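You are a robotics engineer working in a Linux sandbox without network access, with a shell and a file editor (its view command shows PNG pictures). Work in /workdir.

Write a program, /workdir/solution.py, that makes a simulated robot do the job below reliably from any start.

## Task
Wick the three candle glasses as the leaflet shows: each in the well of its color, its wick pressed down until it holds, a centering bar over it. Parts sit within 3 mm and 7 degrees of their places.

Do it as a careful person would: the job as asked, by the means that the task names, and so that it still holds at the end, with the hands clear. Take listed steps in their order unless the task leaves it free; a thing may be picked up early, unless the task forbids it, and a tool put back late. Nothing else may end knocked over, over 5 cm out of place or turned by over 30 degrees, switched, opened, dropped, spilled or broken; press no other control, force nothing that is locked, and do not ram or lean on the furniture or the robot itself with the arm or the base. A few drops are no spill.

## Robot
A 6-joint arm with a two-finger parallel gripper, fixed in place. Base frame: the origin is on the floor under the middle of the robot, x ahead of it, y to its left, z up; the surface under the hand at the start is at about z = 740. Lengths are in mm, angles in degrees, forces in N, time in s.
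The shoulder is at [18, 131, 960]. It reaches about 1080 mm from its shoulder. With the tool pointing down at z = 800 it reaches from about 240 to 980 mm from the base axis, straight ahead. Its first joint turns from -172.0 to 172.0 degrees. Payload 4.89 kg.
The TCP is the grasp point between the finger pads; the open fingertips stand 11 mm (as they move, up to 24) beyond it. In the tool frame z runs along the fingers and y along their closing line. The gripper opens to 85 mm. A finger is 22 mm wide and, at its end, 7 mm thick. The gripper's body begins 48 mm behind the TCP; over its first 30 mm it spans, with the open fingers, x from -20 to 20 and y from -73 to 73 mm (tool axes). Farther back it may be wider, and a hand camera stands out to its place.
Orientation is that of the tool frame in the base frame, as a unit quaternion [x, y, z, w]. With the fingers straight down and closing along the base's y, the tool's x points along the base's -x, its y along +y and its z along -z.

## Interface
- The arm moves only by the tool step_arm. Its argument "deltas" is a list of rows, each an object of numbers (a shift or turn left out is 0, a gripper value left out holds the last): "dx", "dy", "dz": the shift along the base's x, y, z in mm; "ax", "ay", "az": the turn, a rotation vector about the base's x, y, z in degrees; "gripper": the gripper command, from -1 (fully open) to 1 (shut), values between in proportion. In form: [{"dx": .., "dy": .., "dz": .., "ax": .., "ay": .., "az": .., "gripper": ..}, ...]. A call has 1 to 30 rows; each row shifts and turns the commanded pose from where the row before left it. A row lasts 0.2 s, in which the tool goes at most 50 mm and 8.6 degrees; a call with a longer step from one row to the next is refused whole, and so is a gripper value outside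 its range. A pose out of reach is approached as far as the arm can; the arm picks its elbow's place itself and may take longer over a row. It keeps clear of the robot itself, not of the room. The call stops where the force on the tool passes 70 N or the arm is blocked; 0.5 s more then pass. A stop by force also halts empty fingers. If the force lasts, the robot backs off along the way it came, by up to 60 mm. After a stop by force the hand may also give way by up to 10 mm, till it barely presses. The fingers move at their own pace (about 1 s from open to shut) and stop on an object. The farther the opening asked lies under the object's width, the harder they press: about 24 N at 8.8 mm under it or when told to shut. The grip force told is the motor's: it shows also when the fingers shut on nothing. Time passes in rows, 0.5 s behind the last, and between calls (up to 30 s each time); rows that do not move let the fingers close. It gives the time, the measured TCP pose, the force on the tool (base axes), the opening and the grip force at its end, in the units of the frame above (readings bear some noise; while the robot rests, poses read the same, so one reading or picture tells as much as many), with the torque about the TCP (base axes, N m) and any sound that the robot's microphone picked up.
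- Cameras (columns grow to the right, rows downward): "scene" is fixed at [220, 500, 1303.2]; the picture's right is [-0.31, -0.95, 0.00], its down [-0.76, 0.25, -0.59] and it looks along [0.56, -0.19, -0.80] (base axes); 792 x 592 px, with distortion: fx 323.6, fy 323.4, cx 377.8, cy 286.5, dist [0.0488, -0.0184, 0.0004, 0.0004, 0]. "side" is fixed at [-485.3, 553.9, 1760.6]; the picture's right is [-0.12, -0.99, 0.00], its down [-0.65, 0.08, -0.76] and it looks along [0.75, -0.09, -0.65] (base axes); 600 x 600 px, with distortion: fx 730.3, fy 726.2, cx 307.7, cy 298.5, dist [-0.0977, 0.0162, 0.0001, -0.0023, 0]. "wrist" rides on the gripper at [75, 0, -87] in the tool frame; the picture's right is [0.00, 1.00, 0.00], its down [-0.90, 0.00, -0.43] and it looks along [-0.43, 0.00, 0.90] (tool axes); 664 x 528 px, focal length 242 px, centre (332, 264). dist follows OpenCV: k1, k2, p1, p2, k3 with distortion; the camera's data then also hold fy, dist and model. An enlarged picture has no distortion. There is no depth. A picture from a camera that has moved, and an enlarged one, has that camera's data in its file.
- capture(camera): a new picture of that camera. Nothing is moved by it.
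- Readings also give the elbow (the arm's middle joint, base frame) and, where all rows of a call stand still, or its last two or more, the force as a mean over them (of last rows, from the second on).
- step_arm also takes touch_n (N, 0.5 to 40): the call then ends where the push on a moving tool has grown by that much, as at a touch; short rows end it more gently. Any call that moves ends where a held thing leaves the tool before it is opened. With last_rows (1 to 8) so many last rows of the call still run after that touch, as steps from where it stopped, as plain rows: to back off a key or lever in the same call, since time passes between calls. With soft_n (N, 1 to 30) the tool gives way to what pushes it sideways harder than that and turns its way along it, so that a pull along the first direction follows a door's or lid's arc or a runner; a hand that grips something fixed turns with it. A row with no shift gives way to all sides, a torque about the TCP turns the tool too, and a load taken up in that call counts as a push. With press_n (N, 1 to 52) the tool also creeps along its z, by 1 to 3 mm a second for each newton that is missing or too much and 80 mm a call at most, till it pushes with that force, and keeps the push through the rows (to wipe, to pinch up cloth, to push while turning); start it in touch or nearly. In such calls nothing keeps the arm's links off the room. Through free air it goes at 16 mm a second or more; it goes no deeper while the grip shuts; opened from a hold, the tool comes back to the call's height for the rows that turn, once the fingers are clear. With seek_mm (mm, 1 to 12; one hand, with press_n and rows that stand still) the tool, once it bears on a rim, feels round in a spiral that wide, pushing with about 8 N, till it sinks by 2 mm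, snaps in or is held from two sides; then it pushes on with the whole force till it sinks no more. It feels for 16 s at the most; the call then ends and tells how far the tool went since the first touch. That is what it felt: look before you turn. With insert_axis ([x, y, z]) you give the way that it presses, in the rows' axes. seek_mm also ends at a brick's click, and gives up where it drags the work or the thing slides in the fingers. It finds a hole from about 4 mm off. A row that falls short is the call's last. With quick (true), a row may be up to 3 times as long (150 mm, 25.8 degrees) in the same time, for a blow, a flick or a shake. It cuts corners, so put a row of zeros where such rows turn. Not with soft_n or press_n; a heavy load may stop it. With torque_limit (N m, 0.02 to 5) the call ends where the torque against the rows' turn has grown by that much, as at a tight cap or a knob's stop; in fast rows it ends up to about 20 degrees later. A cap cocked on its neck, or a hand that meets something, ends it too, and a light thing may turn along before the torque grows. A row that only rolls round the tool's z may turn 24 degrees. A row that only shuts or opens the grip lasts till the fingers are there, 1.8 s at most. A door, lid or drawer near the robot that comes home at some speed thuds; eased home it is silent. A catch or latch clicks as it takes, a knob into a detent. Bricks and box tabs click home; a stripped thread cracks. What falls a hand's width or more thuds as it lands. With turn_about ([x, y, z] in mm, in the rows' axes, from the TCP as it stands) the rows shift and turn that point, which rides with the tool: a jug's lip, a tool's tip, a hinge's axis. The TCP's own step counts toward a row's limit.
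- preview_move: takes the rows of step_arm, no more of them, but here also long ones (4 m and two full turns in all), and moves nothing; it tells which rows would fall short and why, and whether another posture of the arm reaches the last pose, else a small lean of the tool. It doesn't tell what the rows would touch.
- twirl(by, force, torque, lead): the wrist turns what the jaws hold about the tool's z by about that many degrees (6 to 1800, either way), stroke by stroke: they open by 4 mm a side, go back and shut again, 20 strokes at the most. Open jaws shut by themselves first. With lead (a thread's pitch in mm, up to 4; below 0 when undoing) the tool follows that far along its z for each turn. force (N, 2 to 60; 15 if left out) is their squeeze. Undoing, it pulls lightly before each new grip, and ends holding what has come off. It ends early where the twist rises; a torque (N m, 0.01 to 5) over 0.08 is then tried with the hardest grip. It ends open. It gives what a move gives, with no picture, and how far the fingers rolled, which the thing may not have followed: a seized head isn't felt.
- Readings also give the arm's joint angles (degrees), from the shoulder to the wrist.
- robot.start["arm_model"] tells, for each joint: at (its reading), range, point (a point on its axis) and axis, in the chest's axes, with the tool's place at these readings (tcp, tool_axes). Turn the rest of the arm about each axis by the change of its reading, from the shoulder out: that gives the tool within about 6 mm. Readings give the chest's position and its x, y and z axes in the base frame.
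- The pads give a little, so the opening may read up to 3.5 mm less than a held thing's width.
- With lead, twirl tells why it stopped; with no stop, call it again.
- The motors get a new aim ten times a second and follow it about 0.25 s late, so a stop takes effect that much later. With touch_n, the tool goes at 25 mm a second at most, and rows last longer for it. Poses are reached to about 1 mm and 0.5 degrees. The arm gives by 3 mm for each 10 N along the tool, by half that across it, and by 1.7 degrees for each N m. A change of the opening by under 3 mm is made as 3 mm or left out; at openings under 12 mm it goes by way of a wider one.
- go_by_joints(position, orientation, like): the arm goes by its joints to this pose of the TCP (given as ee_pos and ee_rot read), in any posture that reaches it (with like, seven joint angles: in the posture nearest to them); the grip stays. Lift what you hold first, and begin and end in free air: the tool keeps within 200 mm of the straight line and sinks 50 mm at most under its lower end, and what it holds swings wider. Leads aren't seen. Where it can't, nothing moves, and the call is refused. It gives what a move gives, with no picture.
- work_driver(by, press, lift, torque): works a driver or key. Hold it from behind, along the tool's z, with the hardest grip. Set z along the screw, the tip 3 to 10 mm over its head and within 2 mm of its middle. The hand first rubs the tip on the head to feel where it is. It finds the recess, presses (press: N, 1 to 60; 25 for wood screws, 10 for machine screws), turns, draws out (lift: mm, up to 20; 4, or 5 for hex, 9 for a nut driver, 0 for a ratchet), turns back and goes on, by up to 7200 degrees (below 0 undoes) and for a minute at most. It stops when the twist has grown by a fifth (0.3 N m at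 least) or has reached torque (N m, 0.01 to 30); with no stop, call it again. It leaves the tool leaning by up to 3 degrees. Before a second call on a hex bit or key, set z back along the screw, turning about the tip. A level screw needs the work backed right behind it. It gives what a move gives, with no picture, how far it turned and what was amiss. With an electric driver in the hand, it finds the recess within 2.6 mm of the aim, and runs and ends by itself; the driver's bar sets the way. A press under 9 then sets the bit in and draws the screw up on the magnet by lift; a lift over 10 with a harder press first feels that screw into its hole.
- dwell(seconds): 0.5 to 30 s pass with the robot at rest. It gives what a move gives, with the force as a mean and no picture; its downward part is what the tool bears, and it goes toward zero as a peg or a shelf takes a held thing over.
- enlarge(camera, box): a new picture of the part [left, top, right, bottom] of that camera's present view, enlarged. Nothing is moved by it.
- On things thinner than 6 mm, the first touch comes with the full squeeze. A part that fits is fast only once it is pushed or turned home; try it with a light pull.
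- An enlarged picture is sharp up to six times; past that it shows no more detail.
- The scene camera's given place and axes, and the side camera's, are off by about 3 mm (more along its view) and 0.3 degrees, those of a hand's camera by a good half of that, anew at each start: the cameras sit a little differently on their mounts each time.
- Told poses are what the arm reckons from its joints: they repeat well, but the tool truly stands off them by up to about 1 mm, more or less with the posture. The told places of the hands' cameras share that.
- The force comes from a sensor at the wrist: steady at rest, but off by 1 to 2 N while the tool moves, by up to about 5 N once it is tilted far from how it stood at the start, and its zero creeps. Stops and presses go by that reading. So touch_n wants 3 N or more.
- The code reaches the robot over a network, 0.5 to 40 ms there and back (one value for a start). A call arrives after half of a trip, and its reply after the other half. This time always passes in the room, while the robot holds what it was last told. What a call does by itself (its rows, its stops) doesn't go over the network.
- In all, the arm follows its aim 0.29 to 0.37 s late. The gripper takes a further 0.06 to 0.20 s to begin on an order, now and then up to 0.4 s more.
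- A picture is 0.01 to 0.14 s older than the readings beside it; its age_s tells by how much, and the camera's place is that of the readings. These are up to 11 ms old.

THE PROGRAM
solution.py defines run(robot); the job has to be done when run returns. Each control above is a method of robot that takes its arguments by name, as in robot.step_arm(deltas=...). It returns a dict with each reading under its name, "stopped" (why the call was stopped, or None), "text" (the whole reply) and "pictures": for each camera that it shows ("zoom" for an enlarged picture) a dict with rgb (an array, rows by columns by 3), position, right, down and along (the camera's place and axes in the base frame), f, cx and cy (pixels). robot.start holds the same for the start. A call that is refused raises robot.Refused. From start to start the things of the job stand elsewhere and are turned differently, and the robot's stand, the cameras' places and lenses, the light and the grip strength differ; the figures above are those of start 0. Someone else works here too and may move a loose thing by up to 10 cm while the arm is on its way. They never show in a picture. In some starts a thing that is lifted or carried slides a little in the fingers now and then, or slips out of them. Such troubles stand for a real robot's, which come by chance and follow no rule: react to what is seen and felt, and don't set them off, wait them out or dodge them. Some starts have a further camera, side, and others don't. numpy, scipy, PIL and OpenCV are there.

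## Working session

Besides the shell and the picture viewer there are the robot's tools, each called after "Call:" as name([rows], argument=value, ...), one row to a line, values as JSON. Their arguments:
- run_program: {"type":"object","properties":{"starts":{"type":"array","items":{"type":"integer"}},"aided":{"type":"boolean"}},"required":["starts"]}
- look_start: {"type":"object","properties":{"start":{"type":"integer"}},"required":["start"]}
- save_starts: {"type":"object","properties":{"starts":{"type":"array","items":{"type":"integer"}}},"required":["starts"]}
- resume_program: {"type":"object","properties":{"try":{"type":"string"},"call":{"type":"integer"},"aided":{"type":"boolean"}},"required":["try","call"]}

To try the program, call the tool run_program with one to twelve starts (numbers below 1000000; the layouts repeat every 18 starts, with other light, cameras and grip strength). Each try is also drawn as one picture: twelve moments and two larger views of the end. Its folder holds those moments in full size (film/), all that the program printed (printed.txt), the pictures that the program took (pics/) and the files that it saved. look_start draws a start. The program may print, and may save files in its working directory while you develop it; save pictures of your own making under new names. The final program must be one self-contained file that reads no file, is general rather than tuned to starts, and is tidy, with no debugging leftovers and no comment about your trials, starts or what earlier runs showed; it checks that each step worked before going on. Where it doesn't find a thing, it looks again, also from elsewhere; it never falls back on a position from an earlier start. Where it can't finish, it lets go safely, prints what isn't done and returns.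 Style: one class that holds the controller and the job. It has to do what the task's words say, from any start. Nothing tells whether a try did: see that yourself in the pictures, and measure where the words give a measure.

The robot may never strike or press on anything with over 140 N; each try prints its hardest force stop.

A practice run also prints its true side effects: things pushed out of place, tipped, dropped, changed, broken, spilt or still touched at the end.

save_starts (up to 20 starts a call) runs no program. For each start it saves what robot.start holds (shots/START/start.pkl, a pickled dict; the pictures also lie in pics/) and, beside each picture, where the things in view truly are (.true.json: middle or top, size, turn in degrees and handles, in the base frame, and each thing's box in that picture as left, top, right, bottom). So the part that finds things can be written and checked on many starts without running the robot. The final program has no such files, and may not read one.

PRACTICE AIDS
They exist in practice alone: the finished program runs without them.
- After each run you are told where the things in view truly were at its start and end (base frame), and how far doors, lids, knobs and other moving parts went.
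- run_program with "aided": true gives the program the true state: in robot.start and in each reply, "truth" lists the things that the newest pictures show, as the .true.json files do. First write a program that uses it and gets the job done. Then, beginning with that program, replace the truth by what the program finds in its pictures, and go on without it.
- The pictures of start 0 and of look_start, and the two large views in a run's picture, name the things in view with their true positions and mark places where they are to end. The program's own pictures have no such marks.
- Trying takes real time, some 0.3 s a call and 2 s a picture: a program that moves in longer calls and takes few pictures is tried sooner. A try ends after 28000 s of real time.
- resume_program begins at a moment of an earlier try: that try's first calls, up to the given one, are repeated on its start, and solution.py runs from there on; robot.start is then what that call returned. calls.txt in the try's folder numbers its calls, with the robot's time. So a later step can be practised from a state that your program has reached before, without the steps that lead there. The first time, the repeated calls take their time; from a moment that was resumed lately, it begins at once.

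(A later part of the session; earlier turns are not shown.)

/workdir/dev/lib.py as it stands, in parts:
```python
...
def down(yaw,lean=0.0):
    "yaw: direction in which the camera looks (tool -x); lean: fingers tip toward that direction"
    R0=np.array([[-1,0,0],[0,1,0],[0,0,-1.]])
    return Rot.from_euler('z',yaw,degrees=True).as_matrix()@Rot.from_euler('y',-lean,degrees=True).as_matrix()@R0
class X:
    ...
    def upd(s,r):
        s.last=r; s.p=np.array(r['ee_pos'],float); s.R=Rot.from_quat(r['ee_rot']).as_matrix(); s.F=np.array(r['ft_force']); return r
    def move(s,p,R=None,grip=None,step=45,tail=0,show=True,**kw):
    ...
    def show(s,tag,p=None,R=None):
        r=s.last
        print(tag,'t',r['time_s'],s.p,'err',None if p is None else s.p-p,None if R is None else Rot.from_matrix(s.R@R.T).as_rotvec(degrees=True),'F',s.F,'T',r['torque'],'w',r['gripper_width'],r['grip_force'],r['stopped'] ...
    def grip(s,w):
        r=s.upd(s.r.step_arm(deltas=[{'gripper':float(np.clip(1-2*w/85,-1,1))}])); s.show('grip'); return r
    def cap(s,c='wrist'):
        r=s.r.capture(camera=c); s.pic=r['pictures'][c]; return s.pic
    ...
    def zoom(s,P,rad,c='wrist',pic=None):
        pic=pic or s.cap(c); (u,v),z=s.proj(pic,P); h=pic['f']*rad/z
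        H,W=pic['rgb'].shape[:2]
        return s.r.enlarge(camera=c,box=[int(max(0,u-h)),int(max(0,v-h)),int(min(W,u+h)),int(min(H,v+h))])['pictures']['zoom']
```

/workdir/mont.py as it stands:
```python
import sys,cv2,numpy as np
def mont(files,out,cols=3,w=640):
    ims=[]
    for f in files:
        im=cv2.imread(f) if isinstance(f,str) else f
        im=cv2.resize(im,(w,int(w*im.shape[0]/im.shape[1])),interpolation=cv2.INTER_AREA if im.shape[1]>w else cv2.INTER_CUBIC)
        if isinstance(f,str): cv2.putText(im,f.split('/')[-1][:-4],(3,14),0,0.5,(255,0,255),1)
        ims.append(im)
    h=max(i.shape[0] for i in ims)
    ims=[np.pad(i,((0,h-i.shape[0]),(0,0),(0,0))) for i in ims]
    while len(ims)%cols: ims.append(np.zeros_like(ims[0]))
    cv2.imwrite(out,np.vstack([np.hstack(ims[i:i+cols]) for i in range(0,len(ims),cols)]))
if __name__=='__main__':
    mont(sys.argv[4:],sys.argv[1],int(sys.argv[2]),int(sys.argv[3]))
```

View /workdir/m.png

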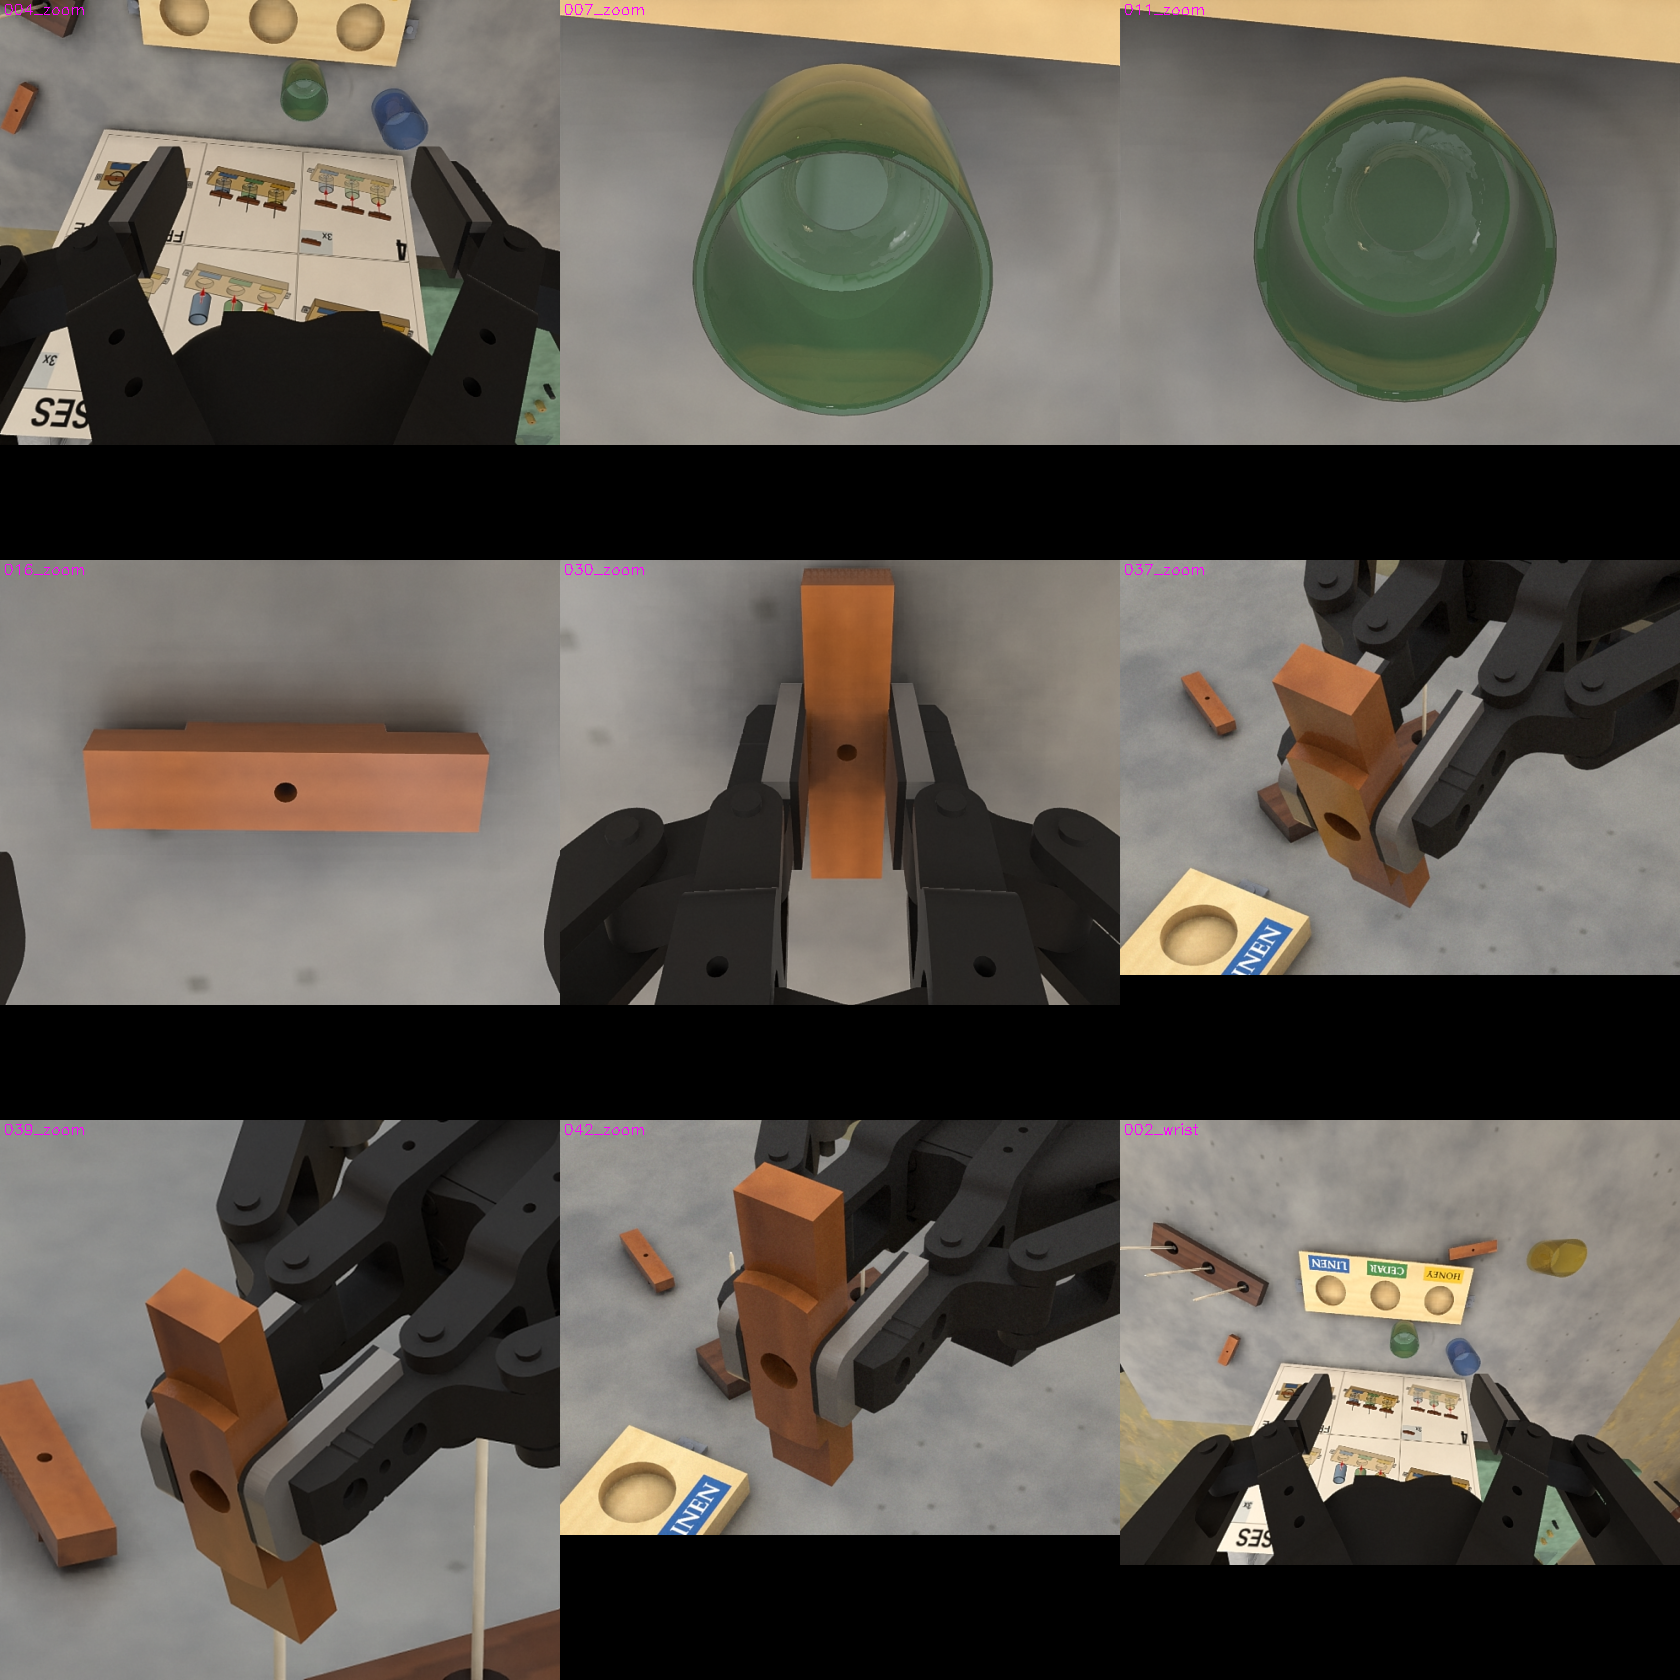

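```bash
cd /workdir; cat > dev/util.py <<'E'
import numpy as np, cv2, json
np.set_printoptions(precision=2,suppress=True,linewidth=160)
def load(f):
    f=f[:-4] if f.endswith('.png') else f
    p=json.load(open(f+'.json')); p={k:(np.array(v) if isinstance(v,list) else v) for k,v in p.items()}
    p['rgb']=cv2.imread(f+'.png')[...,::-1].copy(); return p
def proj(p,P):
    d=np.asarray(P,float)-p['position']; z=d@p['along']; x=d@p['right']/z; y=d@p['down']/z
    if 'dist' in p:
        k1,k2,p1,p2,k3=p['dist']; r=x*x+y*y; g=1+k1*r+k2*r*r+k3*r**3
        x,y=x*g+2*p1*x*y+p2*(r+2*x*x),y*g+p1*(r+2*y*y)+2*p2*x*y
    return np.stack([p['cx']+p['f']*x,p['cy']+p.get('fy',p['f'])*y],-1)
def ray(p,uv):
    uv=np.asarray(uv,float)
    return ((uv[...,0:1]-p['cx'])*p['right']+(uv[...,1:2]-p['cy'])*p['down'])/p['f']+p['along']
def hit(p,uv,z):
    d=ray(p,uv); return p['position']+d*((z-p['position'][2])/d[...,2:3])
def rect(p,c,yaw,z,w,h,res):
    a=np.radians(yaw); ex=np.array([np.cos(a),np.sin(a),0]); ey=np.array([np.sin(a),-np.cos(a),0])
    U,V=np.meshgrid(np.arange(-w/2,w/2,res),np.arange(-h/2,h/2,res))
    P=np.array([c[0],c[1],z])+U[...,None]*ex+V[...,None]*ey
    uv=(proj(p,P)-0.5).astype(np.float32)
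    return cv2.remap(p['rgb'],uv[...,0],uv[...,1],cv2.INTER_LINEAR)
def save(f,rgb): cv2.imwrite(f,rgb[...,::-1])
E
cat > dev/e2.py <<'E'
def run(robot):
    x=X(robot)
    c=np.array([560,570,760.])
    for yaw,back,side,z in ((45,0,0,920),(45,90,0,900),(45,0,120,920),(45,0,-120,920),(135,0,0,920),(-45,0,0,920),(45,-70,0,920)):
        a=np.radians(yaw); d=np.array([np.cos(a),np.sin(a),0]); n=np.array([-d[1],d[0],0])
        x.move(np.r_[c[:2],z]-back*d+side*n,down(yaw)); p=x.cap(); x.zoom(c,170,pic=p)
    x.move([795,351,960],down(17)); p=x.cap(); x.zoom([795,351,800],110,pic=p)
    x.move([795-60,351-18,920],down(17)); p=x.cap(); x.zoom([795,351,800],110,pic=p);x.zoom([795,351,755],25,pic=p)
    x.move([795+60,351+18,930],down(17)); p=x.cap(); x.zoom([795,351,800],110,pic=p);x.zoom([795,351,755],25,pic=p)
E
cat dev/lib.py dev/e2.py > solution.py
```

```text
(no output)
```

Call:
run_program(starts=[0])

```text
start 0: the program ran to its end; ended at 23 s after 32 calls; force stops 0; side effects: none; picture: runs/004_start0/film.png
truly, at the start (base frame, mm): yellow candle glass middle [329.0, 716.0, 773.0], turned 140.0 degrees; green candle glass middle [611.0, 672.0, 773.0], turned -148.0 degrees; blue candle glass middle [546.0, 777.0, 773.0], turned -178.0 degrees; centering bar middle [421.0, 625.0, 747.0], turned -30.0 degrees; centering bar middle [531.0, 289.0, 747.0], turned -51.0 degrees; centering bar middle [927.0, 460.0, 747.0], turned -167.0 degrees; candle wick middle [777.0, 408.0, 801.0], turned -73.0 degrees; candle wick middle [795.0, 351.0, 801.0], turned -73.0 degrees; candle wick middle [813.0, 294.0, 801.0], turned -73.0 degrees
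truly, at the end (base frame, mm): yellow candle glass middle [329.0, 716.0, 773.0], turned 140.0 degrees; green candle glass middle [611.0, 672.0, 773.0], turned -148.0 degrees; blue candle glass middle [546.0, 777.0, 773.0], turned -178.0 degrees; centering bar middle [421.0, 625.0, 747.0], turned -30.0 degrees; centering bar middle [531.0, 289.0, 747.0], turned -51.0 degrees; centering bar middle [927.0, 460.0, 747.0], turned -167.0 degrees; candle wick middle [777.0, 408.0, 801.0], turned -73.0 degrees; candle wick middle [795.0, 351.0, 801.0], turned -73.0 degrees; candle wick middle [813.0, 294.0, 801.0], turned -73.0 degrees; wick stand middle [795.0, 351.0, 749.0], turned -73.0 degrees; wicking leaflet middle [793.0, 770.0, 873.0], turned -46.0 degrees
move t 2.3 [560.1 570.  920.4] err [0.1 0.  0.4] [-0.24  0.27  0.18] F [0.2 0.1 0.6] T [-0.01, 0.02, 0.0] w 85.2 0.0 None 
move t 3.6 [497.  505.7 899.2] err [ 0.64 -0.66 -0.8 ] [ 0.28 -0.38  0.13] F [-0.3 -0.9 -0.2] T [0.11, -0.03, 0.0] w 85.2 0.1 None 
move t 5.1 [474.3 656.5 920.5] err [-0.85  1.65  0.5 ] [-0.04  0.11 -0.48] F [ 0.4 -0.2  0.4] T [0.04, 0.06, -0.02] w 85.2 0.1 None 
move t 7.0 [645.3 483.2 920. ] err [ 0.45 -1.95  0.  ] [0.21 0.09 0.03] F [-0.2  0.  -0.2] T [-0.03, -0.03, -0.02] w 85.2 0.2 None 
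move t 10.1 [559.8 570.6 920.2] err [-0.2  0.6  0.2] [ 0.27 -0.24  0.23] F [ 0.4 -0.8 -0.5] T [0.12, 0.06, -0.01] w 85.2 0.1 None 
move t 13.0 [559.8 570.6 919.9] err [-0.2  0.6 -0.1] [   0.34    0.14 -101.03] F [ 0.5 -0.4  0.4] T [0.06, 0.08, -0.01] w 85.2 0.1 None 
move t 18.1 [610.  619.1 919.6] err [ 0.5 -0.4 -0.4] [-0.04  0.11  0.03] F [-0.8 -0.7 -0.5] T [0.09, -0.12, 0.0] w 85.2 0.1 None 
move t 20.5 [795.  350.4 960. ] err [ 0.  -0.6  0. ] [ 0.13 -0.1   0.14] F [0.6 0.  0.4] T [0.0, 0.09, 0.0] w 85.2 0.1 None 
move t 21.6 [734.1 333.4 919.7] err [-0.9  0.4 -0.3] [ 0.24 -0.08  0.14] F [ 0.2 -0.3 -0.3] T [0.03, 0.04, 0.01] w 85.2 0.1 None 
move t 23.0 [855.  369.7 930.3] err [0.  0.7 0.3] [-0.36  0.06 -0.32] F [-0.3 -0.4 -0.6] T [0.05, -0.06, 0.0] w 85.2 0.0 None
```

```bash
cd /workdir; ls runs/004_start0/pics/*zoom.png; cat > /tmp/a.py <<'E'
import sys; sys.path.insert(0,'/workdir/dev'); sys.path.insert(0,'/workdir')
from util import *; import glob
from mont import mont
fs=sorted(glob.glob('/workdir/runs/004_start0/pics/*zoom.png'))
ims=[rect(load(f),[560,570],-45,758,400,170,0.5)[...,::-1].copy() for f in fs[:6]]
mont(ims,'/workdir/m.png',2,800)
mont(fs[7:],'/workdir/m2.png',3,560)
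E
python3 /tmp/a.py
```

```text
runs/004_start0/pics/003_zoom.png
runs/004_start0/pics/006_zoom.png
runs/004_start0/pics/010_zoom.png
runs/004_start0/pics/013_zoom.png
runs/004_start0/pics/017_zoom.png
runs/004_start0/pics/020_zoom.png
runs/004_start0/pics/024_zoom.png
runs/004_start0/pics/027_zoom.png
runs/004_start0/pics/030_zoom.png
runs/004_start0/pics/031_zoom.png
runs/004_start0/pics/034_zoom.png
runs/004_start0/pics/035_zoom.png
```

View /workdir/m.png

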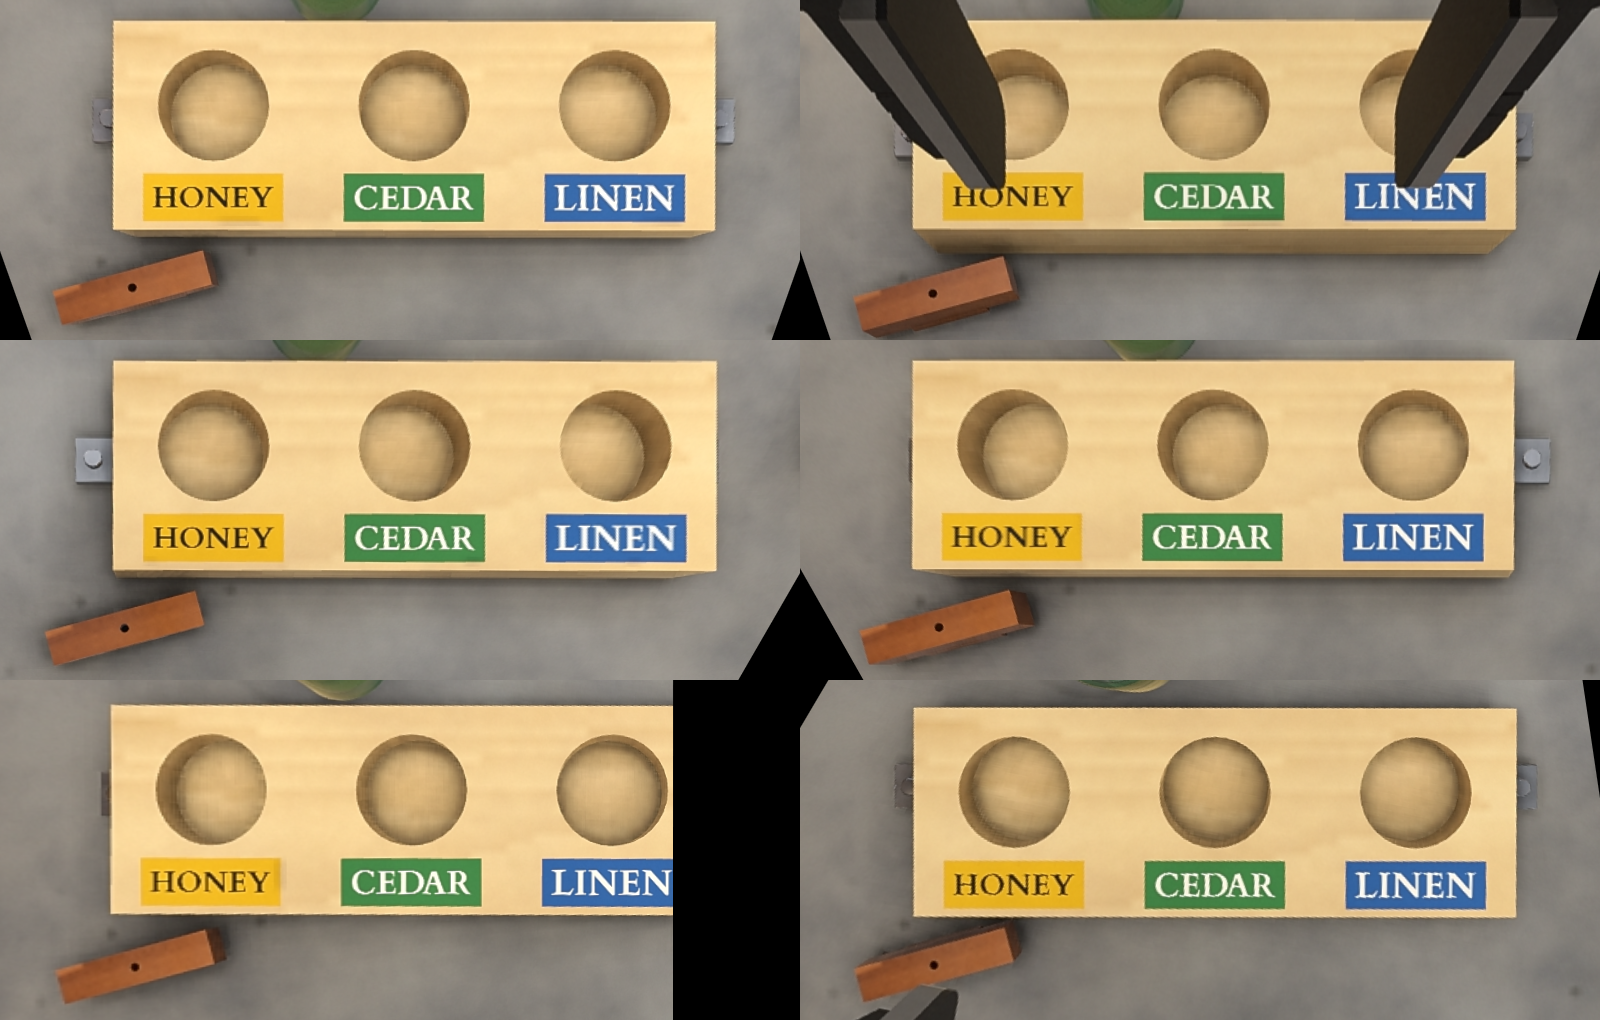

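View /workdir/m2.png

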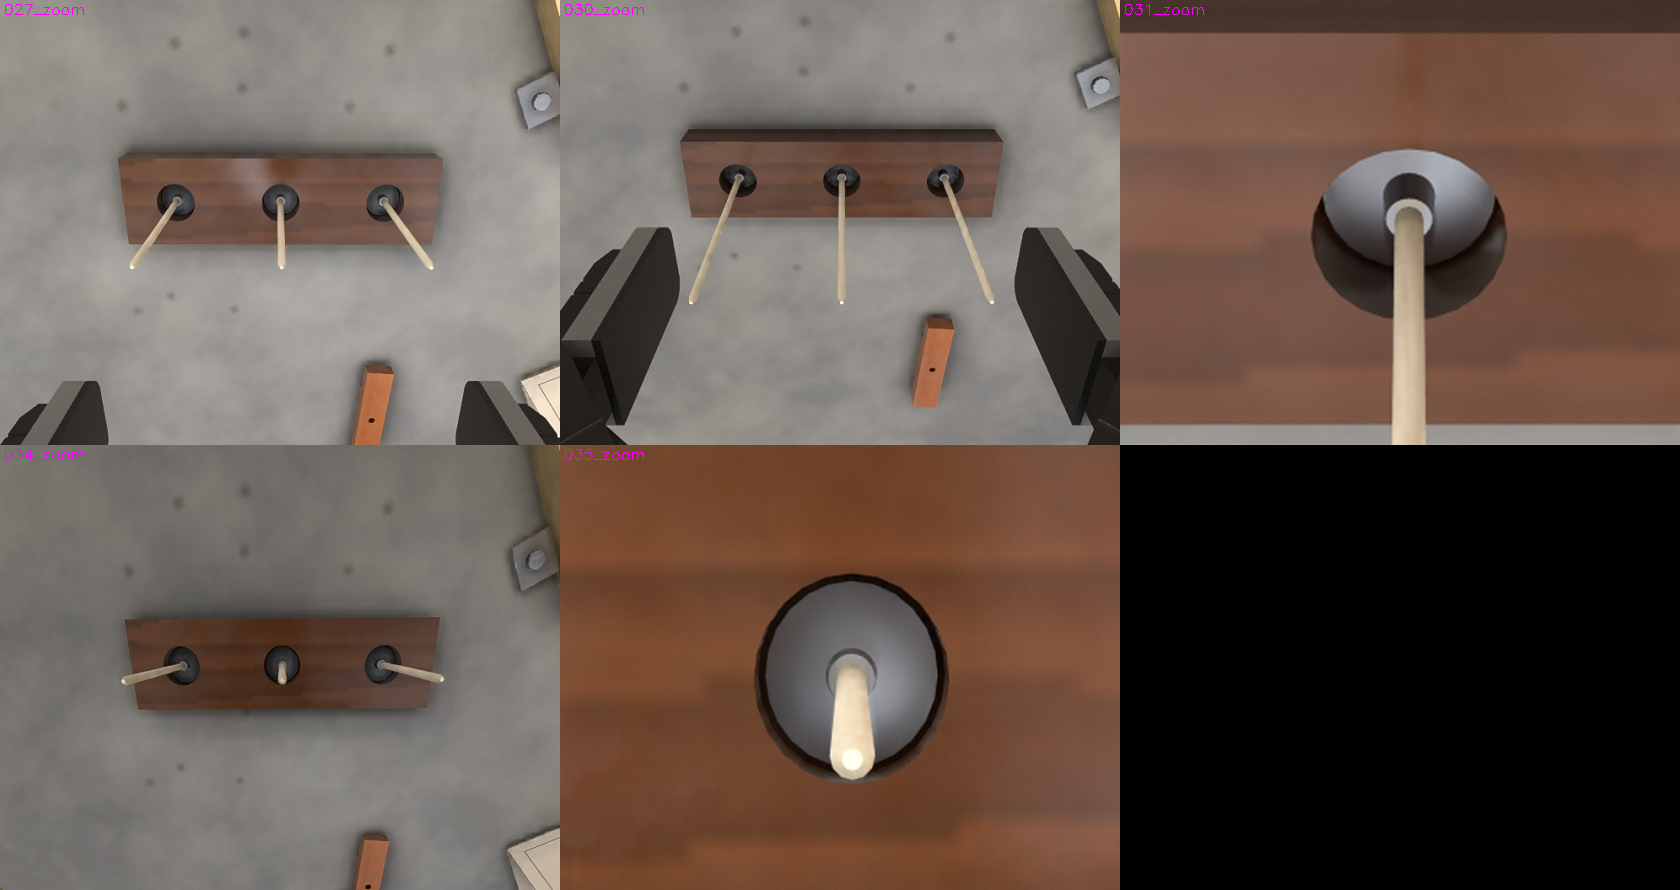

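```bash
cd /workdir; cat > /tmp/b.py <<'E'
import sys; sys.path.insert(0,'/workdir/dev'); sys.path.insert(0,'/workdir')
from util import *; import glob
from scipy.optimize import least_squares
from scipy.spatial.transform import Rotation as Rot
fs=sorted(glob.glob('/workdir/runs/004_start0/pics/*zoom.png'))[:7]
pics=[load(f) for f in fs]
def corr(p,c):
    A=np.stack([p['right'],p['down'],p['along']],1); q=dict(p); q['position']=p['position']+A@c[:3]
    A=A@Rot.from_rotvec(c[3:6],degrees=True).as_matrix(); q['right'],q['down'],q['along']=A.T; return q
def rectp(x0,x1,y0,y1,n,m):
    P=[];T=[]
    for y in (y0,y1):
        for t in np.linspace(.06,.94,n): P.append([x0+(x1-x0)*t,y,0]);T.append([1,0,0])
    for x in (x0,x1):
        for t in np.linspace(.12,.88,m): P.append([x,y0+(y1-y0)*t,0]);T.append([0,1,0])
    return np.array(P),np.array(T,float)
def model(g):
    L,y0,y1,pitch,r,lw,l0,l1,lz=g
    parts=[rectp(-L,L,y0,y1,30,12)]
    a=np.linspace(0,2*np.pi,40,endpoint=False)
    for k in (-1,0,1):
        parts.append((np.stack([k*pitch+r*np.cos(a),r*np.sin(a),0*a],1),np.stack([-np.sin(a),np.cos(a),0*a],1)))
        P,T=rectp(k*pitch-lw,k*pitch+lw,l0,l1,10,5); P[:,2]=lz; parts.append((P,T))
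    return np.vstack([p[0] for p in parts]),np.vstack([p[1] for p in parts])
def world(v):
    P,T=model(v[10:]); R=Rot.from_euler('z',v[3],degrees=True).as_matrix(); return P@R.T+v[:3],T@R.T
def edges(p,P,T,reach):
    uv=proj(p,P); t=proj(p,P+T*.5)-uv; t/=np.linalg.norm(t,axis=1)[:,None]; n=t[:,::-1]*[1,-1]
    s=np.arange(-reach-1,reach+1.01,.5); img=cv2.GaussianBlur(p['rgb'].astype(np.float32),(0,0),.8)
    prof=0
    for k in (-2,0,2):
        q=(uv[:,None]+s[None,:,None]*n[:,None]+k*t[:,None]-.5).astype(np.float32)
        prof=prof+cv2.remap(img,q[...,0],q[...,1],cv2.INTER_LINEAR,borderMode=cv2.BORDER_REPLICATE)/3
    g=np.linalg.norm(prof[:,2:]-prof[:,:-2],axis=2); s=s[1:-1]
    i=np.clip(g.argmax(1),1,len(s)-2); j=np.arange(len(P)); a,b,c=g[j,i-1],g[j,i],g[j,i+1]
    off=s[i]+.25*np.clip((a-c)/np.minimum(a-2*b+c,-1e-6),-2,2)
    H,W=img.shape[:2]; ok=(b>6)&(uv.min(1)>reach)&(uv[:,0]<W-reach)&(uv[:,1]<H-reach)
    return uv+off[:,None]*n,n,ok
c=np.array([560,570,758.])+7*np.array([.707,-.707,0])+31*np.array([.707,.707,0])
v=np.r_[c,-45,np.zeros(6),150.5,-62.5,42,100.2,27.7,35,-58,-34.5,0]
for reach in (7,5,3,2,2):
    P,T=world(v); E=[edges(corr(p,v[4:10]),P,T,reach) for p in pics]
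    def res(v,split=False):
        P,_=world(v); r=[(((proj(corr(p,v[4:10]),P)-e[0])*e[1]).sum(1))[e[2]] for p,e in zip(pics,E)]
        return r if split else np.concatenate(r+[v[4:7]/4*.5,v[7:10]/.2*.5])
    v=least_squares(res,v,loss='soft_l1',f_scale=.3).x
    print(v[:4],v[4:10],v[10:],[round(float(np.median(abs(r))),2) for r in res(v,True)])
E
python3 /tmp/b.py
```

```text
[586.68 586.63 762.66 -44.98] [-0.92  0.18 -3.99 -0.04  0.1  -0.05] [150.12 -62.02  42.11 100.    27.57  34.88 -58.05 -34.18   0.3 ] [0.19, 0.17, 0.2, 0.17, 0.14, 0.11, 0.18]
[586.69 586.62 764.23 -44.99] [-0.94  0.78 -5.41 -0.05  0.1  -0.06] [150.12 -62.04  42.11  99.99  27.59  34.89 -57.97 -34.13   0.35] [0.14, 0.11, 0.19, 0.1, 0.12, 0.09, 0.13]
[586.69 586.63 762.11 -45.  ] [-0.92 -0.23 -3.46 -0.07  0.1  -0.06] [150.08 -62.07  42.11  99.97  27.58  34.88 -57.85 -34.12   0.35] [0.13, 0.1, 0.2, 0.09, 0.1, 0.06, 0.17]
[586.69 586.63 762.32 -45.  ] [-0.92 -0.15 -3.65 -0.07  0.1  -0.06] [150.07 -62.07  42.1   99.97  27.58  34.88 -57.86 -34.12   0.34] [0.12, 0.09, 0.19, 0.1, 0.11, 0.06, 0.17]
[586.69 586.63 762.19 -45.  ] [-0.91 -0.21 -3.53 -0.07  0.1  -0.06] [150.07 -62.07  42.11  99.97  27.58  34.88 -57.86 -34.12   0.34] [0.12, 0.09, 0.18, 0.1, 0.1, 0.06, 0.16]
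```

```bash
cd /workdir; cat > dev/e3.py <<'E'
def settle(x,p,R):
    for i in range(4):
        if np.linalg.norm((x.p-p)[:2])<0.25: break
        x.move(p,R,show=False)
    x.show('settled %d'%i,p,R)
def run(robot):
    x=X(robot); R=down(45)
    W=np.array([515.98,657.34])
    x.move([329,716,900],R); settle(x,np.array([329,716,830]),R); x.move([329,716,795],R); x.grip(0)
    x.move([329,716,860],R); p=x.cap(); x.zoom(x.p+[0,0,-15],55,pic=p)
    x.move(np.r_[W,840],R)
    for off in ([2.5,0],[1.6,0],[0,-1.2],[0,0]):
        q=np.r_[W+off,823]; x.move(q,R); settle(x,q,R)
        x.move(np.r_[x.p[:2],790],R,touch_n=4); print(x.last['text'].split('elbow')[1])
    x.zoom(x.p+[0,0,-30],70,'scene')
    x.grip(85); x.move(np.r_[W,900],R); p=x.cap(); x.zoom(np.r_[W,790],50,pic=p)
    R=down(17)
    x.move([777,408,920],R,grip=0.3); settle(x,np.array([777,408,900]),R); x.move([777,408,850],R); x.cap(); x.grip(0)
    x.move([777,408,950],R); p=x.cap(); x.zoom(x.p+[0,0,-50],65,pic=p)
    x.move(np.r_[W,950],R); settle(x,np.r_[W,880],R); p=x.cap(); x.zoom(x.p+[0,0,-50],65,pic=p)
    x.move(np.r_[W,830],R,touch_n=3); print(x.last['text'].split('elbow')[1])
    for i in range(16):
        r=x.upd(robot.step_arm(deltas=[{'dz':-1.},{'dz':0},{'dz':0}])); x.show('press'); print('     ',r['text'].split('elbow')[1].split('\n')[1:-2])
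        if x.F[2]>42: break
    p=x.cap(); x.zoom(x.p+[0,0,-50],65,pic=p)
    for i in range(i+5):
        r=x.upd(robot.step_arm(deltas=[{'dz':1.},{'dz':0},{'dz':0}])); x.show('pull')
    x.zoom(x.p+[0,0,-50],80,'scene')
E
cat dev/lib.py dev/e3.py > solution.py
```

```text
(no output)
```

Call:
run_program(starts=[0])

```text
start 0: the program ran to its end; ended at 95 s after 90 calls; force stops 0; side effects: votive wick is still touched; picture: runs/005_start0/film.png
truly, at the start (base frame, mm): yellow candle glass middle [329.0, 716.0, 773.0], turned 140.0 degrees; green candle glass middle [611.0, 672.0, 773.0], turned -148.0 degrees; blue candle glass middle [546.0, 777.0, 773.0], turned -178.0 degrees; centering bar middle [421.0, 625.0, 747.0], turned -30.0 degrees; centering bar middle [531.0, 289.0, 747.0], turned -51.0 degrees; centering bar middle [927.0, 460.0, 747.0], turned -167.0 degrees; candle wick middle [777.0, 408.0, 801.0], turned -73.0 degrees; candle wick middle [795.0, 351.0, 801.0], turned -73.0 degrees; candle wick middle [813.0, 294.0, 801.0], turned -73.0 degrees
truly, at the end (base frame, mm): yellow candle glass middle [516.0, 657.0, 795.0], turned 136.0 degrees; green candle glass middle [611.0, 672.0, 773.0], turned -148.0 degrees; blue candle glass middle [546.0, 777.0, 773.0], turned -178.0 degrees; centering bar middle [421.0, 625.0, 747.0], turned -30.0 degrees; centering bar middle [531.0, 289.0, 747.0], turned -51.0 degrees; centering bar middle [927.0, 460.0, 747.0], turned -167.0 degrees; candle wick middle [516.0, 657.0, 823.0], turned -55.0 degrees; candle wick middle [795.0, 351.0, 801.0], turned -73.0 degrees; candle wick middle [813.0, 294.0, 801.0], turned -73.0 degrees; wicking leaflet middle [793.0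, 770.0, 873.0], turned -46.0 degrees; wick stand middle [795.0, 351.0, 749.0], turned -73.0 degrees
.04, 0.02, 0.0] w 3.1 18.4 None 
      ["joints allow a turn about the tool's z of: [140.0, -200.0]"]
press t 68.9 [516.4 657.9 850.6] err None None F [-0.8 -2.1 14. ] T [0.08, 0.09, -0.01] w 3.1 18.8 None 
      ["joints allow a turn about the tool's z of: [140.0, -200.0]"]
press t 70.1 [516.6 657.8 848.6] err None None F [ 0.2 -1.3 13.1] T [0.0, 0.15, 0.01] w 3.1 18.7 None 
      ["joints allow a turn about the tool's z of: [140.0, -200.0]"]
pull t 71.4 [516.5 657.6 848.6] err None None F [ 1.1  1.3 10.5] T [0.04, 0.11, 0.01] w 3.1 18.5 None 
pull t 72.7 [516.6 657.7 848.6] err None None F [ 0.6 -0.7  9.1] T [0.07, 0.12, 0.01] w 3.1 18.6 None 
pull t 73.9 [516.6 657.7 848.6] err None None F [ 0.5 -0.5  7.5] T [0.05, 0.09, 0.01] w 3.1 18.4 None 
pull t 75.1 [516.6 657.7 848.6] err None None F [0.5 0.  5.7] T [0.02, 0.02, 0.01] w 3.1 18.9 None 
pull t 76.4 [516.6 657.7 848.6] err None None F [1.2 0.  3.6] T [0.08, 0.07, 0.01] w 3.1 18.8 None 
pull t 77.6 [516.5 657.7 848.6] err None None F [ 0.9 -0.1  1.3] T [0.05, 0.08, 0.01] w 3.1 19.1 None 
pull t 78.9 [516.6 657.9 849.4] err None None F [ 1.1  0.1 -0.4] T [-0.02, 0.14, 0.01] w 2.9 18.8 None 
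pull t 80.1 [516.6 657.7 850.1] err None None F [ 0.7 -0.5  0.1] T [0.07, 0.09, 0.01] w 2.9 19.5 None 
pull t 81.3 [516.6 657.7 850.8] err None None F [ 0.3 -0.6 -0.1] T [0.08, 0.03, 0.01] w 2.9 18.8 None 
pull t 82.6 [516.4 656.9 851.9] err None None F [ 0.3 -0.2 -1.1] T [0.05, 0.05, 0.01] w 2.9 18.6 None 
pull t 83.8 [516.2 657.2 852.6] err None None F [-0.1 -0.4 -1. ] T [0.05, -0.01, 0.01] w 2.9 18.7 None 
pull t 85.1 [516.3 657.1 853.9] err None None F [ 0.1 -0.6 -1.2] T [0.07, 0.03, 0.01] w 2.9 19.3 None 
pull t 86.3 [516.3 657.1 855.1] err None None F [ 0.7 -0.6 -1.1] T [0.08, 0.1, -0.01] w 2.9 18.6 None 
pull t 87.5 [516.5 657.2 855.6] err None None F [ 0.3 -0.1 -1.9] T [0.01, 0.05, 0.01] w 2.9 19.0 None 
pull t 88.8 [516.5 657.2 856.9] err None None F [ 0.5 -0.4 -1.7] T [0.06, 0.08, 0.01] w 2.9 19.1 None 
pull t 90.0 [516.5 657.2 857.8] err None None F [ 0.6 -0.2 -1.5] T [0.03, 0.09, 0.0] w 2.9 19.1 None 
pull t 91.3 [516.5 657.3 858.8] err None None F [ 0.6 -0.3 -1.5] T [0.05, 0.1, 0.0] w 2.9 18.7 None 
pull t 92.5 [516.6 657.4 860. ] err None None F [ 0.5  0.  -1.3] T [-0.01, 0.08, 0.0] w 2.9 19.2 None 
pull t 93.7 [516.6 657.  860.7] err None None F [ 0.2 -0.5 -0.8] T [0.07, 0.03, 0.0] w 2.9 18.7 None 
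pull t 95.0 [516.6 657.3 862.5] err None None F [-0.1 -0.4 -0.9] T [0.06, -0.01, 0.0] w 2.9 18.9 None
```

```bash
cd /workdir; grep -v -e '^chest' -e 'joints allow.*\]$' -e '^$' -e '^: \[' runs/005_start0/printed.txt | grep -v ^pull | cut -c1-190;  python3 mont.py m.png 4 460 $(ls runs/005_start0/pics/*zoom*.png)
```

```text
move t 3.8 [329.  715.6 900.5] err [ 0.  -0.4  0.5] [ 0.15 -0.06 -0.23] F [-0.2  0.4 -0.1] T [-0.04, -0.03, 0.01] w 85.2 0.0 None 
settled 3 t 8.3 [328.4 716.2 829.5] err [-0.6  0.2 -0.5] [-0.38 -0.28 -0.08] F [ 0.3 -0.9  0.4] T [0.11, 0.04, -0.01] w 85.2 0.0 None 
move t 9.2 [329.2 716.1 795.4] err [0.2 0.1 0.4] [ 0.21  0.09 -0.08] F [-0.2 -0.4  0.1] T [0.06, -0.03, 0.0] w 85.2 0.1 None 
grip t 11.2 [328.9 716.1 795.6] err None None F [ 0.1 -0.3  0. ] T [0.04, 0.02, 0.0] w 54.0 23.4 None 
move t 12.3 [329.3 715.6 860.3] err [ 0.3 -0.4  0.3] [ 0.15 -0.06 -0.08] F [ 0.   0.  -1.6] T [-0.01, 0.0, 0.0] w 54.0 24.1 None 
move t 14.1 [515.8 656.8 839. ] err [-0.18 -0.54 -1.  ] [ 0.21  0.09 -0.08] F [-0.6  0.2 -1.1] T [-0.04, -0.06, 0.01] w 54.0 24.0 None 
move t 15.0 [518.6 657.3 823.1] err [ 0.12 -0.04  0.1 ] [-0.34  0.23  0.39] F [ 0.3 -0.5 -0.6] T [0.07, 0.05, 0.0] w 54.0 23.3 None 
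settled 0 t 15.0 [518.6 657.3 823.1] err [ 0.12 -0.04  0.1 ] [-0.34  0.23  0.39] F [ 0.3 -0.5 -0.6] T [0.07, 0.05, 0.0] w 54.0 23.3 None 
move t 16.3 [518.2 657.6 816. ] err [-0.4  0.3 26. ] [-0.39  0.34  0.39] F [-1.5  0.2  0. ] T [-0.02, 0.01, 0.0] w 54.0 24.1 stopped in row 1: the force on the tool changed by as much as was
stopped in row 1: the force on the tool changed by as much as was asked; the commanded pose now lies on the row's line, as far along as the tool got
move t 17.1 [518.4 657.2 822.7] err [ 0.82 -0.14 -0.3 ] [-0.08 -0.41 -0.08] F [ 0.2 -0.3 -1.6] T [0.04, 0.02, 0.0] w 54.0 23.5 None 
settled 3 t 20.5 [517.8 656.8 823.2] err [ 0.22 -0.54  0.2 ] [-0.39  0.34 -0.08] F [ 0.3  0.1 -0.8] T [-0.02, 0.03, 0.0] w 54.0 23.6 None 
move t 21.8 [517.4 657.4 814.7] err [-0.4  0.6 24.7] [ 0.12  0.3  -0.08] F [-1.7 -0.5 -0.4] T [0.07, 0.13, 0.0] w 54.0 23.9 stopped in row 1: the force on the tool changed by as much as was 
stopped in row 1: the force on the tool changed by as much as was asked; the commanded pose now lies on the row's line, as far along as the tool got
move t 22.7 [516.8 656.5 823.9] err [0.82 0.36 0.9 ] [-0.02 -0.26  0.39] F [ 0.4 -0.1 -1.4] T [0.01, 0.07, 0.0] w 54.0 23.7 None 
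settled 3 t 26.0 [515.7 656.9 823.2] err [-0.28  0.76  0.2 ] [ 0.27  0.24 -0.08] F [ 0.8 -0.5 -1.3] T [0.08, 0.11, 0.01] w 54.0 24.2 None 
move t 27.5 [516.1 657.4 810.5] err [ 0.4  0.5 20.5] [ 0.32  0.13 -0.08] F [ 1.4  1.3 -0.4] T [0.01, 0.04, -0.01] w 54.0 23.7 stopped in row 1: the force on the tool changed by as much as wa
stopped in row 1: the force on the tool changed by as much as was asked; the commanded pose now lies on the row's line, as far along as the tool got
move t 28.3 [515.7 656.2 823.5] err [-0.28 -1.14  0.5 ] [-0.27 -0.24  0.39] F [-0.2 -0.4 -1.6] T [0.07, -0.02, -0.02] w 54.0 23.2 None 
settled 3 t 30.9 [515.9 657.2 823.4] err [-0.08 -0.14  0.4 ] [-0.42 -0.18 -0.08] F [ 0.2 -0.2 -1.3] T [0.04, 0.02, -0.01] w 54.0 23.3 None 
move t 32.5 [516.4 657.8 810.1] err [ 0.5  0.6 20.1] [-0.06 -0.15 -0.08] F [ 1.   1.8 -1.1] T [0.21, -0.1, 0.02] w 54.0 23.4 stopped in row 1: the force on the tool changed by as much as was
stopped in row 1: the force on the tool changed by as much as was asked; the commanded pose now lies on the row's line, as far along as the tool got
grip t 34.0 [515.9 656.9 810.2] err None None F [ 0.2 -0.4 -0.3] T [0.05, 0.04, 0.0] w 85.2 0.1 None 
move t 35.0 [516.2 657.6 900.7] err [0.22 0.26 0.7 ] [-0.04  0.11 -0.08] F [ 0.1 -0.5 -0.2] T [0.06, 0.02, 0.0] w 85.2 0.2 None 
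move t 38.4 [777.2 408.1 919.7] err [ 0.2  0.1 -0.3] [ 0.02 -0.11  0.02] F [-0.6  0.1 -0.2] T [-0.03, -0.09, 0.0] w 30.0 0.0 None 
settled 0 t 38.4 [777.2 408.1 919.7] err [ 0.2  0.1 19.7] [ 0.02 -0.11  0.02] F [-0.6  0.1 -0.2] T [-0.03, -0.09, 0.0] w 30.0 0.0 None 
move t 40.3 [777.1 407.8 849.6] err [ 0.1 -0.2 -0.4] [-0.02  0.11  0.02] F [ 0.6 -0.3  0.5] T [0.04, 0.09, 0.01] w 30.0 0.0 None 
grip t 41.8 [777.1 407.8 849.5] err None None F [ 0.4 -0.3  0.1] T [0.04, 0.07, 0.01] w 3.1 19.1 None 
move t 43.0 [777.2 407.6 950.6] err [ 0.2 -0.4  0.6] [-0.03  0.23  0.02] F [-0.2 -0.3 -0.2] T [0.03, -0.04, 0.02] w 3.1 19.0 None 
move t 45.5 [515.7 657.6 949.5] err [-0.28  0.26 -0.5 ] [-0.23 -0.03  0.02] F [ 0.7 -0.3 -0.5] T [0.05, 0.09, 0.01] w 3.1 19.0 None 
settled 3 t 48.4 [516.  657.5 879.5] err [ 0.02  0.16 -0.5 ] [ 0.24 -0.08  0.02] F [ 0.3 -1.  -0.3] T [0.15, 0.05, 0.02] w 3.1 19.1 None 
move t 50.3 [516.3 657.8 858.6] err [ 0.32  0.46 28.6 ] [ 0.26 -0.19  0.02] F [ 1.  -0.3  0.6] T [0.04, 0.01, 0.01] w 3.1 19.0 stopped in row 2: the force on the tool changed by as much as w
stopped in row 2: the force on the tool changed by as much as was asked; the commanded pose now lies on the row's line, as far along as the tool got
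press t 51.5 [516.4 657.7 858.5] err None None F [ 0.6 -0.2  2.4] T [0.01, -0.01, 0.0] w 3.1 19.1 None 
press t 52.8 [516.4 657.8 858.5] err None None F [ 0.4 -0.7  4.3] T [0.05, 0.04, 0.0] w 3.1 18.8 None 
press t 54.0 [516.4 657.7 858.4] err None None F [-0.3 -0.5  5.9] T [0.09, -0.01, -0.01] w 3.1 19.0 None 
press t 55.2 [516.6 657.9 858.4] err None None F [-0.6 -0.5  7.5] T [0.04, -0.02, -0.01] w 3.1 18.6 None 
press t 56.5 [516.6 657.5 858.3] err None None F [-0.3  0.3  9.5] T [0.01, -0.03, -0.01] w 3.1 19.1 None 
press t 57.7 [516.6 657.7 858.3] err None None F [-0.1 -0.3 10.9] T [0.06, 0.0, 0.0] w 3.1 18.7 None 
press t 59.0 [516.7 657.7 857.5] err None None F [ 0.7 -0.5 10.9] T [0.08, 0.04, 0.01] w 3.1 19.0 None 
press t 60.2 [517.  657.4 856.9] err None None F [ 0.4 -0.3 11.6] T [0.1, 0.05, 0.01] w 3.1 19.3 None 
press t 61.4 [516.7 658.2 855.9] err None None F [ 1.1 -0.8 11.6] T [0.04, 0.13, 0.02] w 3.1 18.7 None 
press t 62.7 [516.9 657.8 854.9] err None None F [ 0.7 -0.2 11.6] T [0.06, 0.12, 0.01] w 3.1 19.3 None 
press t 63.9 [516.7 657.8 853.9] err None None F [-0.6 -2.1 13.9] T [0.05, 0.17, 0.0] w 3.1 18.6 None 
press t 65.2 [516.7 657.8 853.9] err None None F [-0.8 -1.6 13.7] T [-0.01, 0.12, 0.0] w 3.1 19.2 None 
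press t 66.4 [516.7 657.7 853.3] err None None F [-0.8 -1.7 14.4] T [-0.05, 0.13, -0.01] w 3.1 19.0 None 
press t 67.6 [516.9 657.9 850.6] err None None F [-0.6 -1.7 12.5] T [0.04, 0.02, 0.0] w 3.1 18.4 None 
press t 68.9 [516.4 657.9 850.6] err None None F [-0.8 -2.1 14. ] T [0.08, 0.09, -0.01] w 3.1 18.8 None 
press t 70.1 [516.6 657.8 848.6] err None None F [ 0.2 -1.3 13.1] T [0.0, 0.15, 0.01] w 3.1 18.7 None 
```

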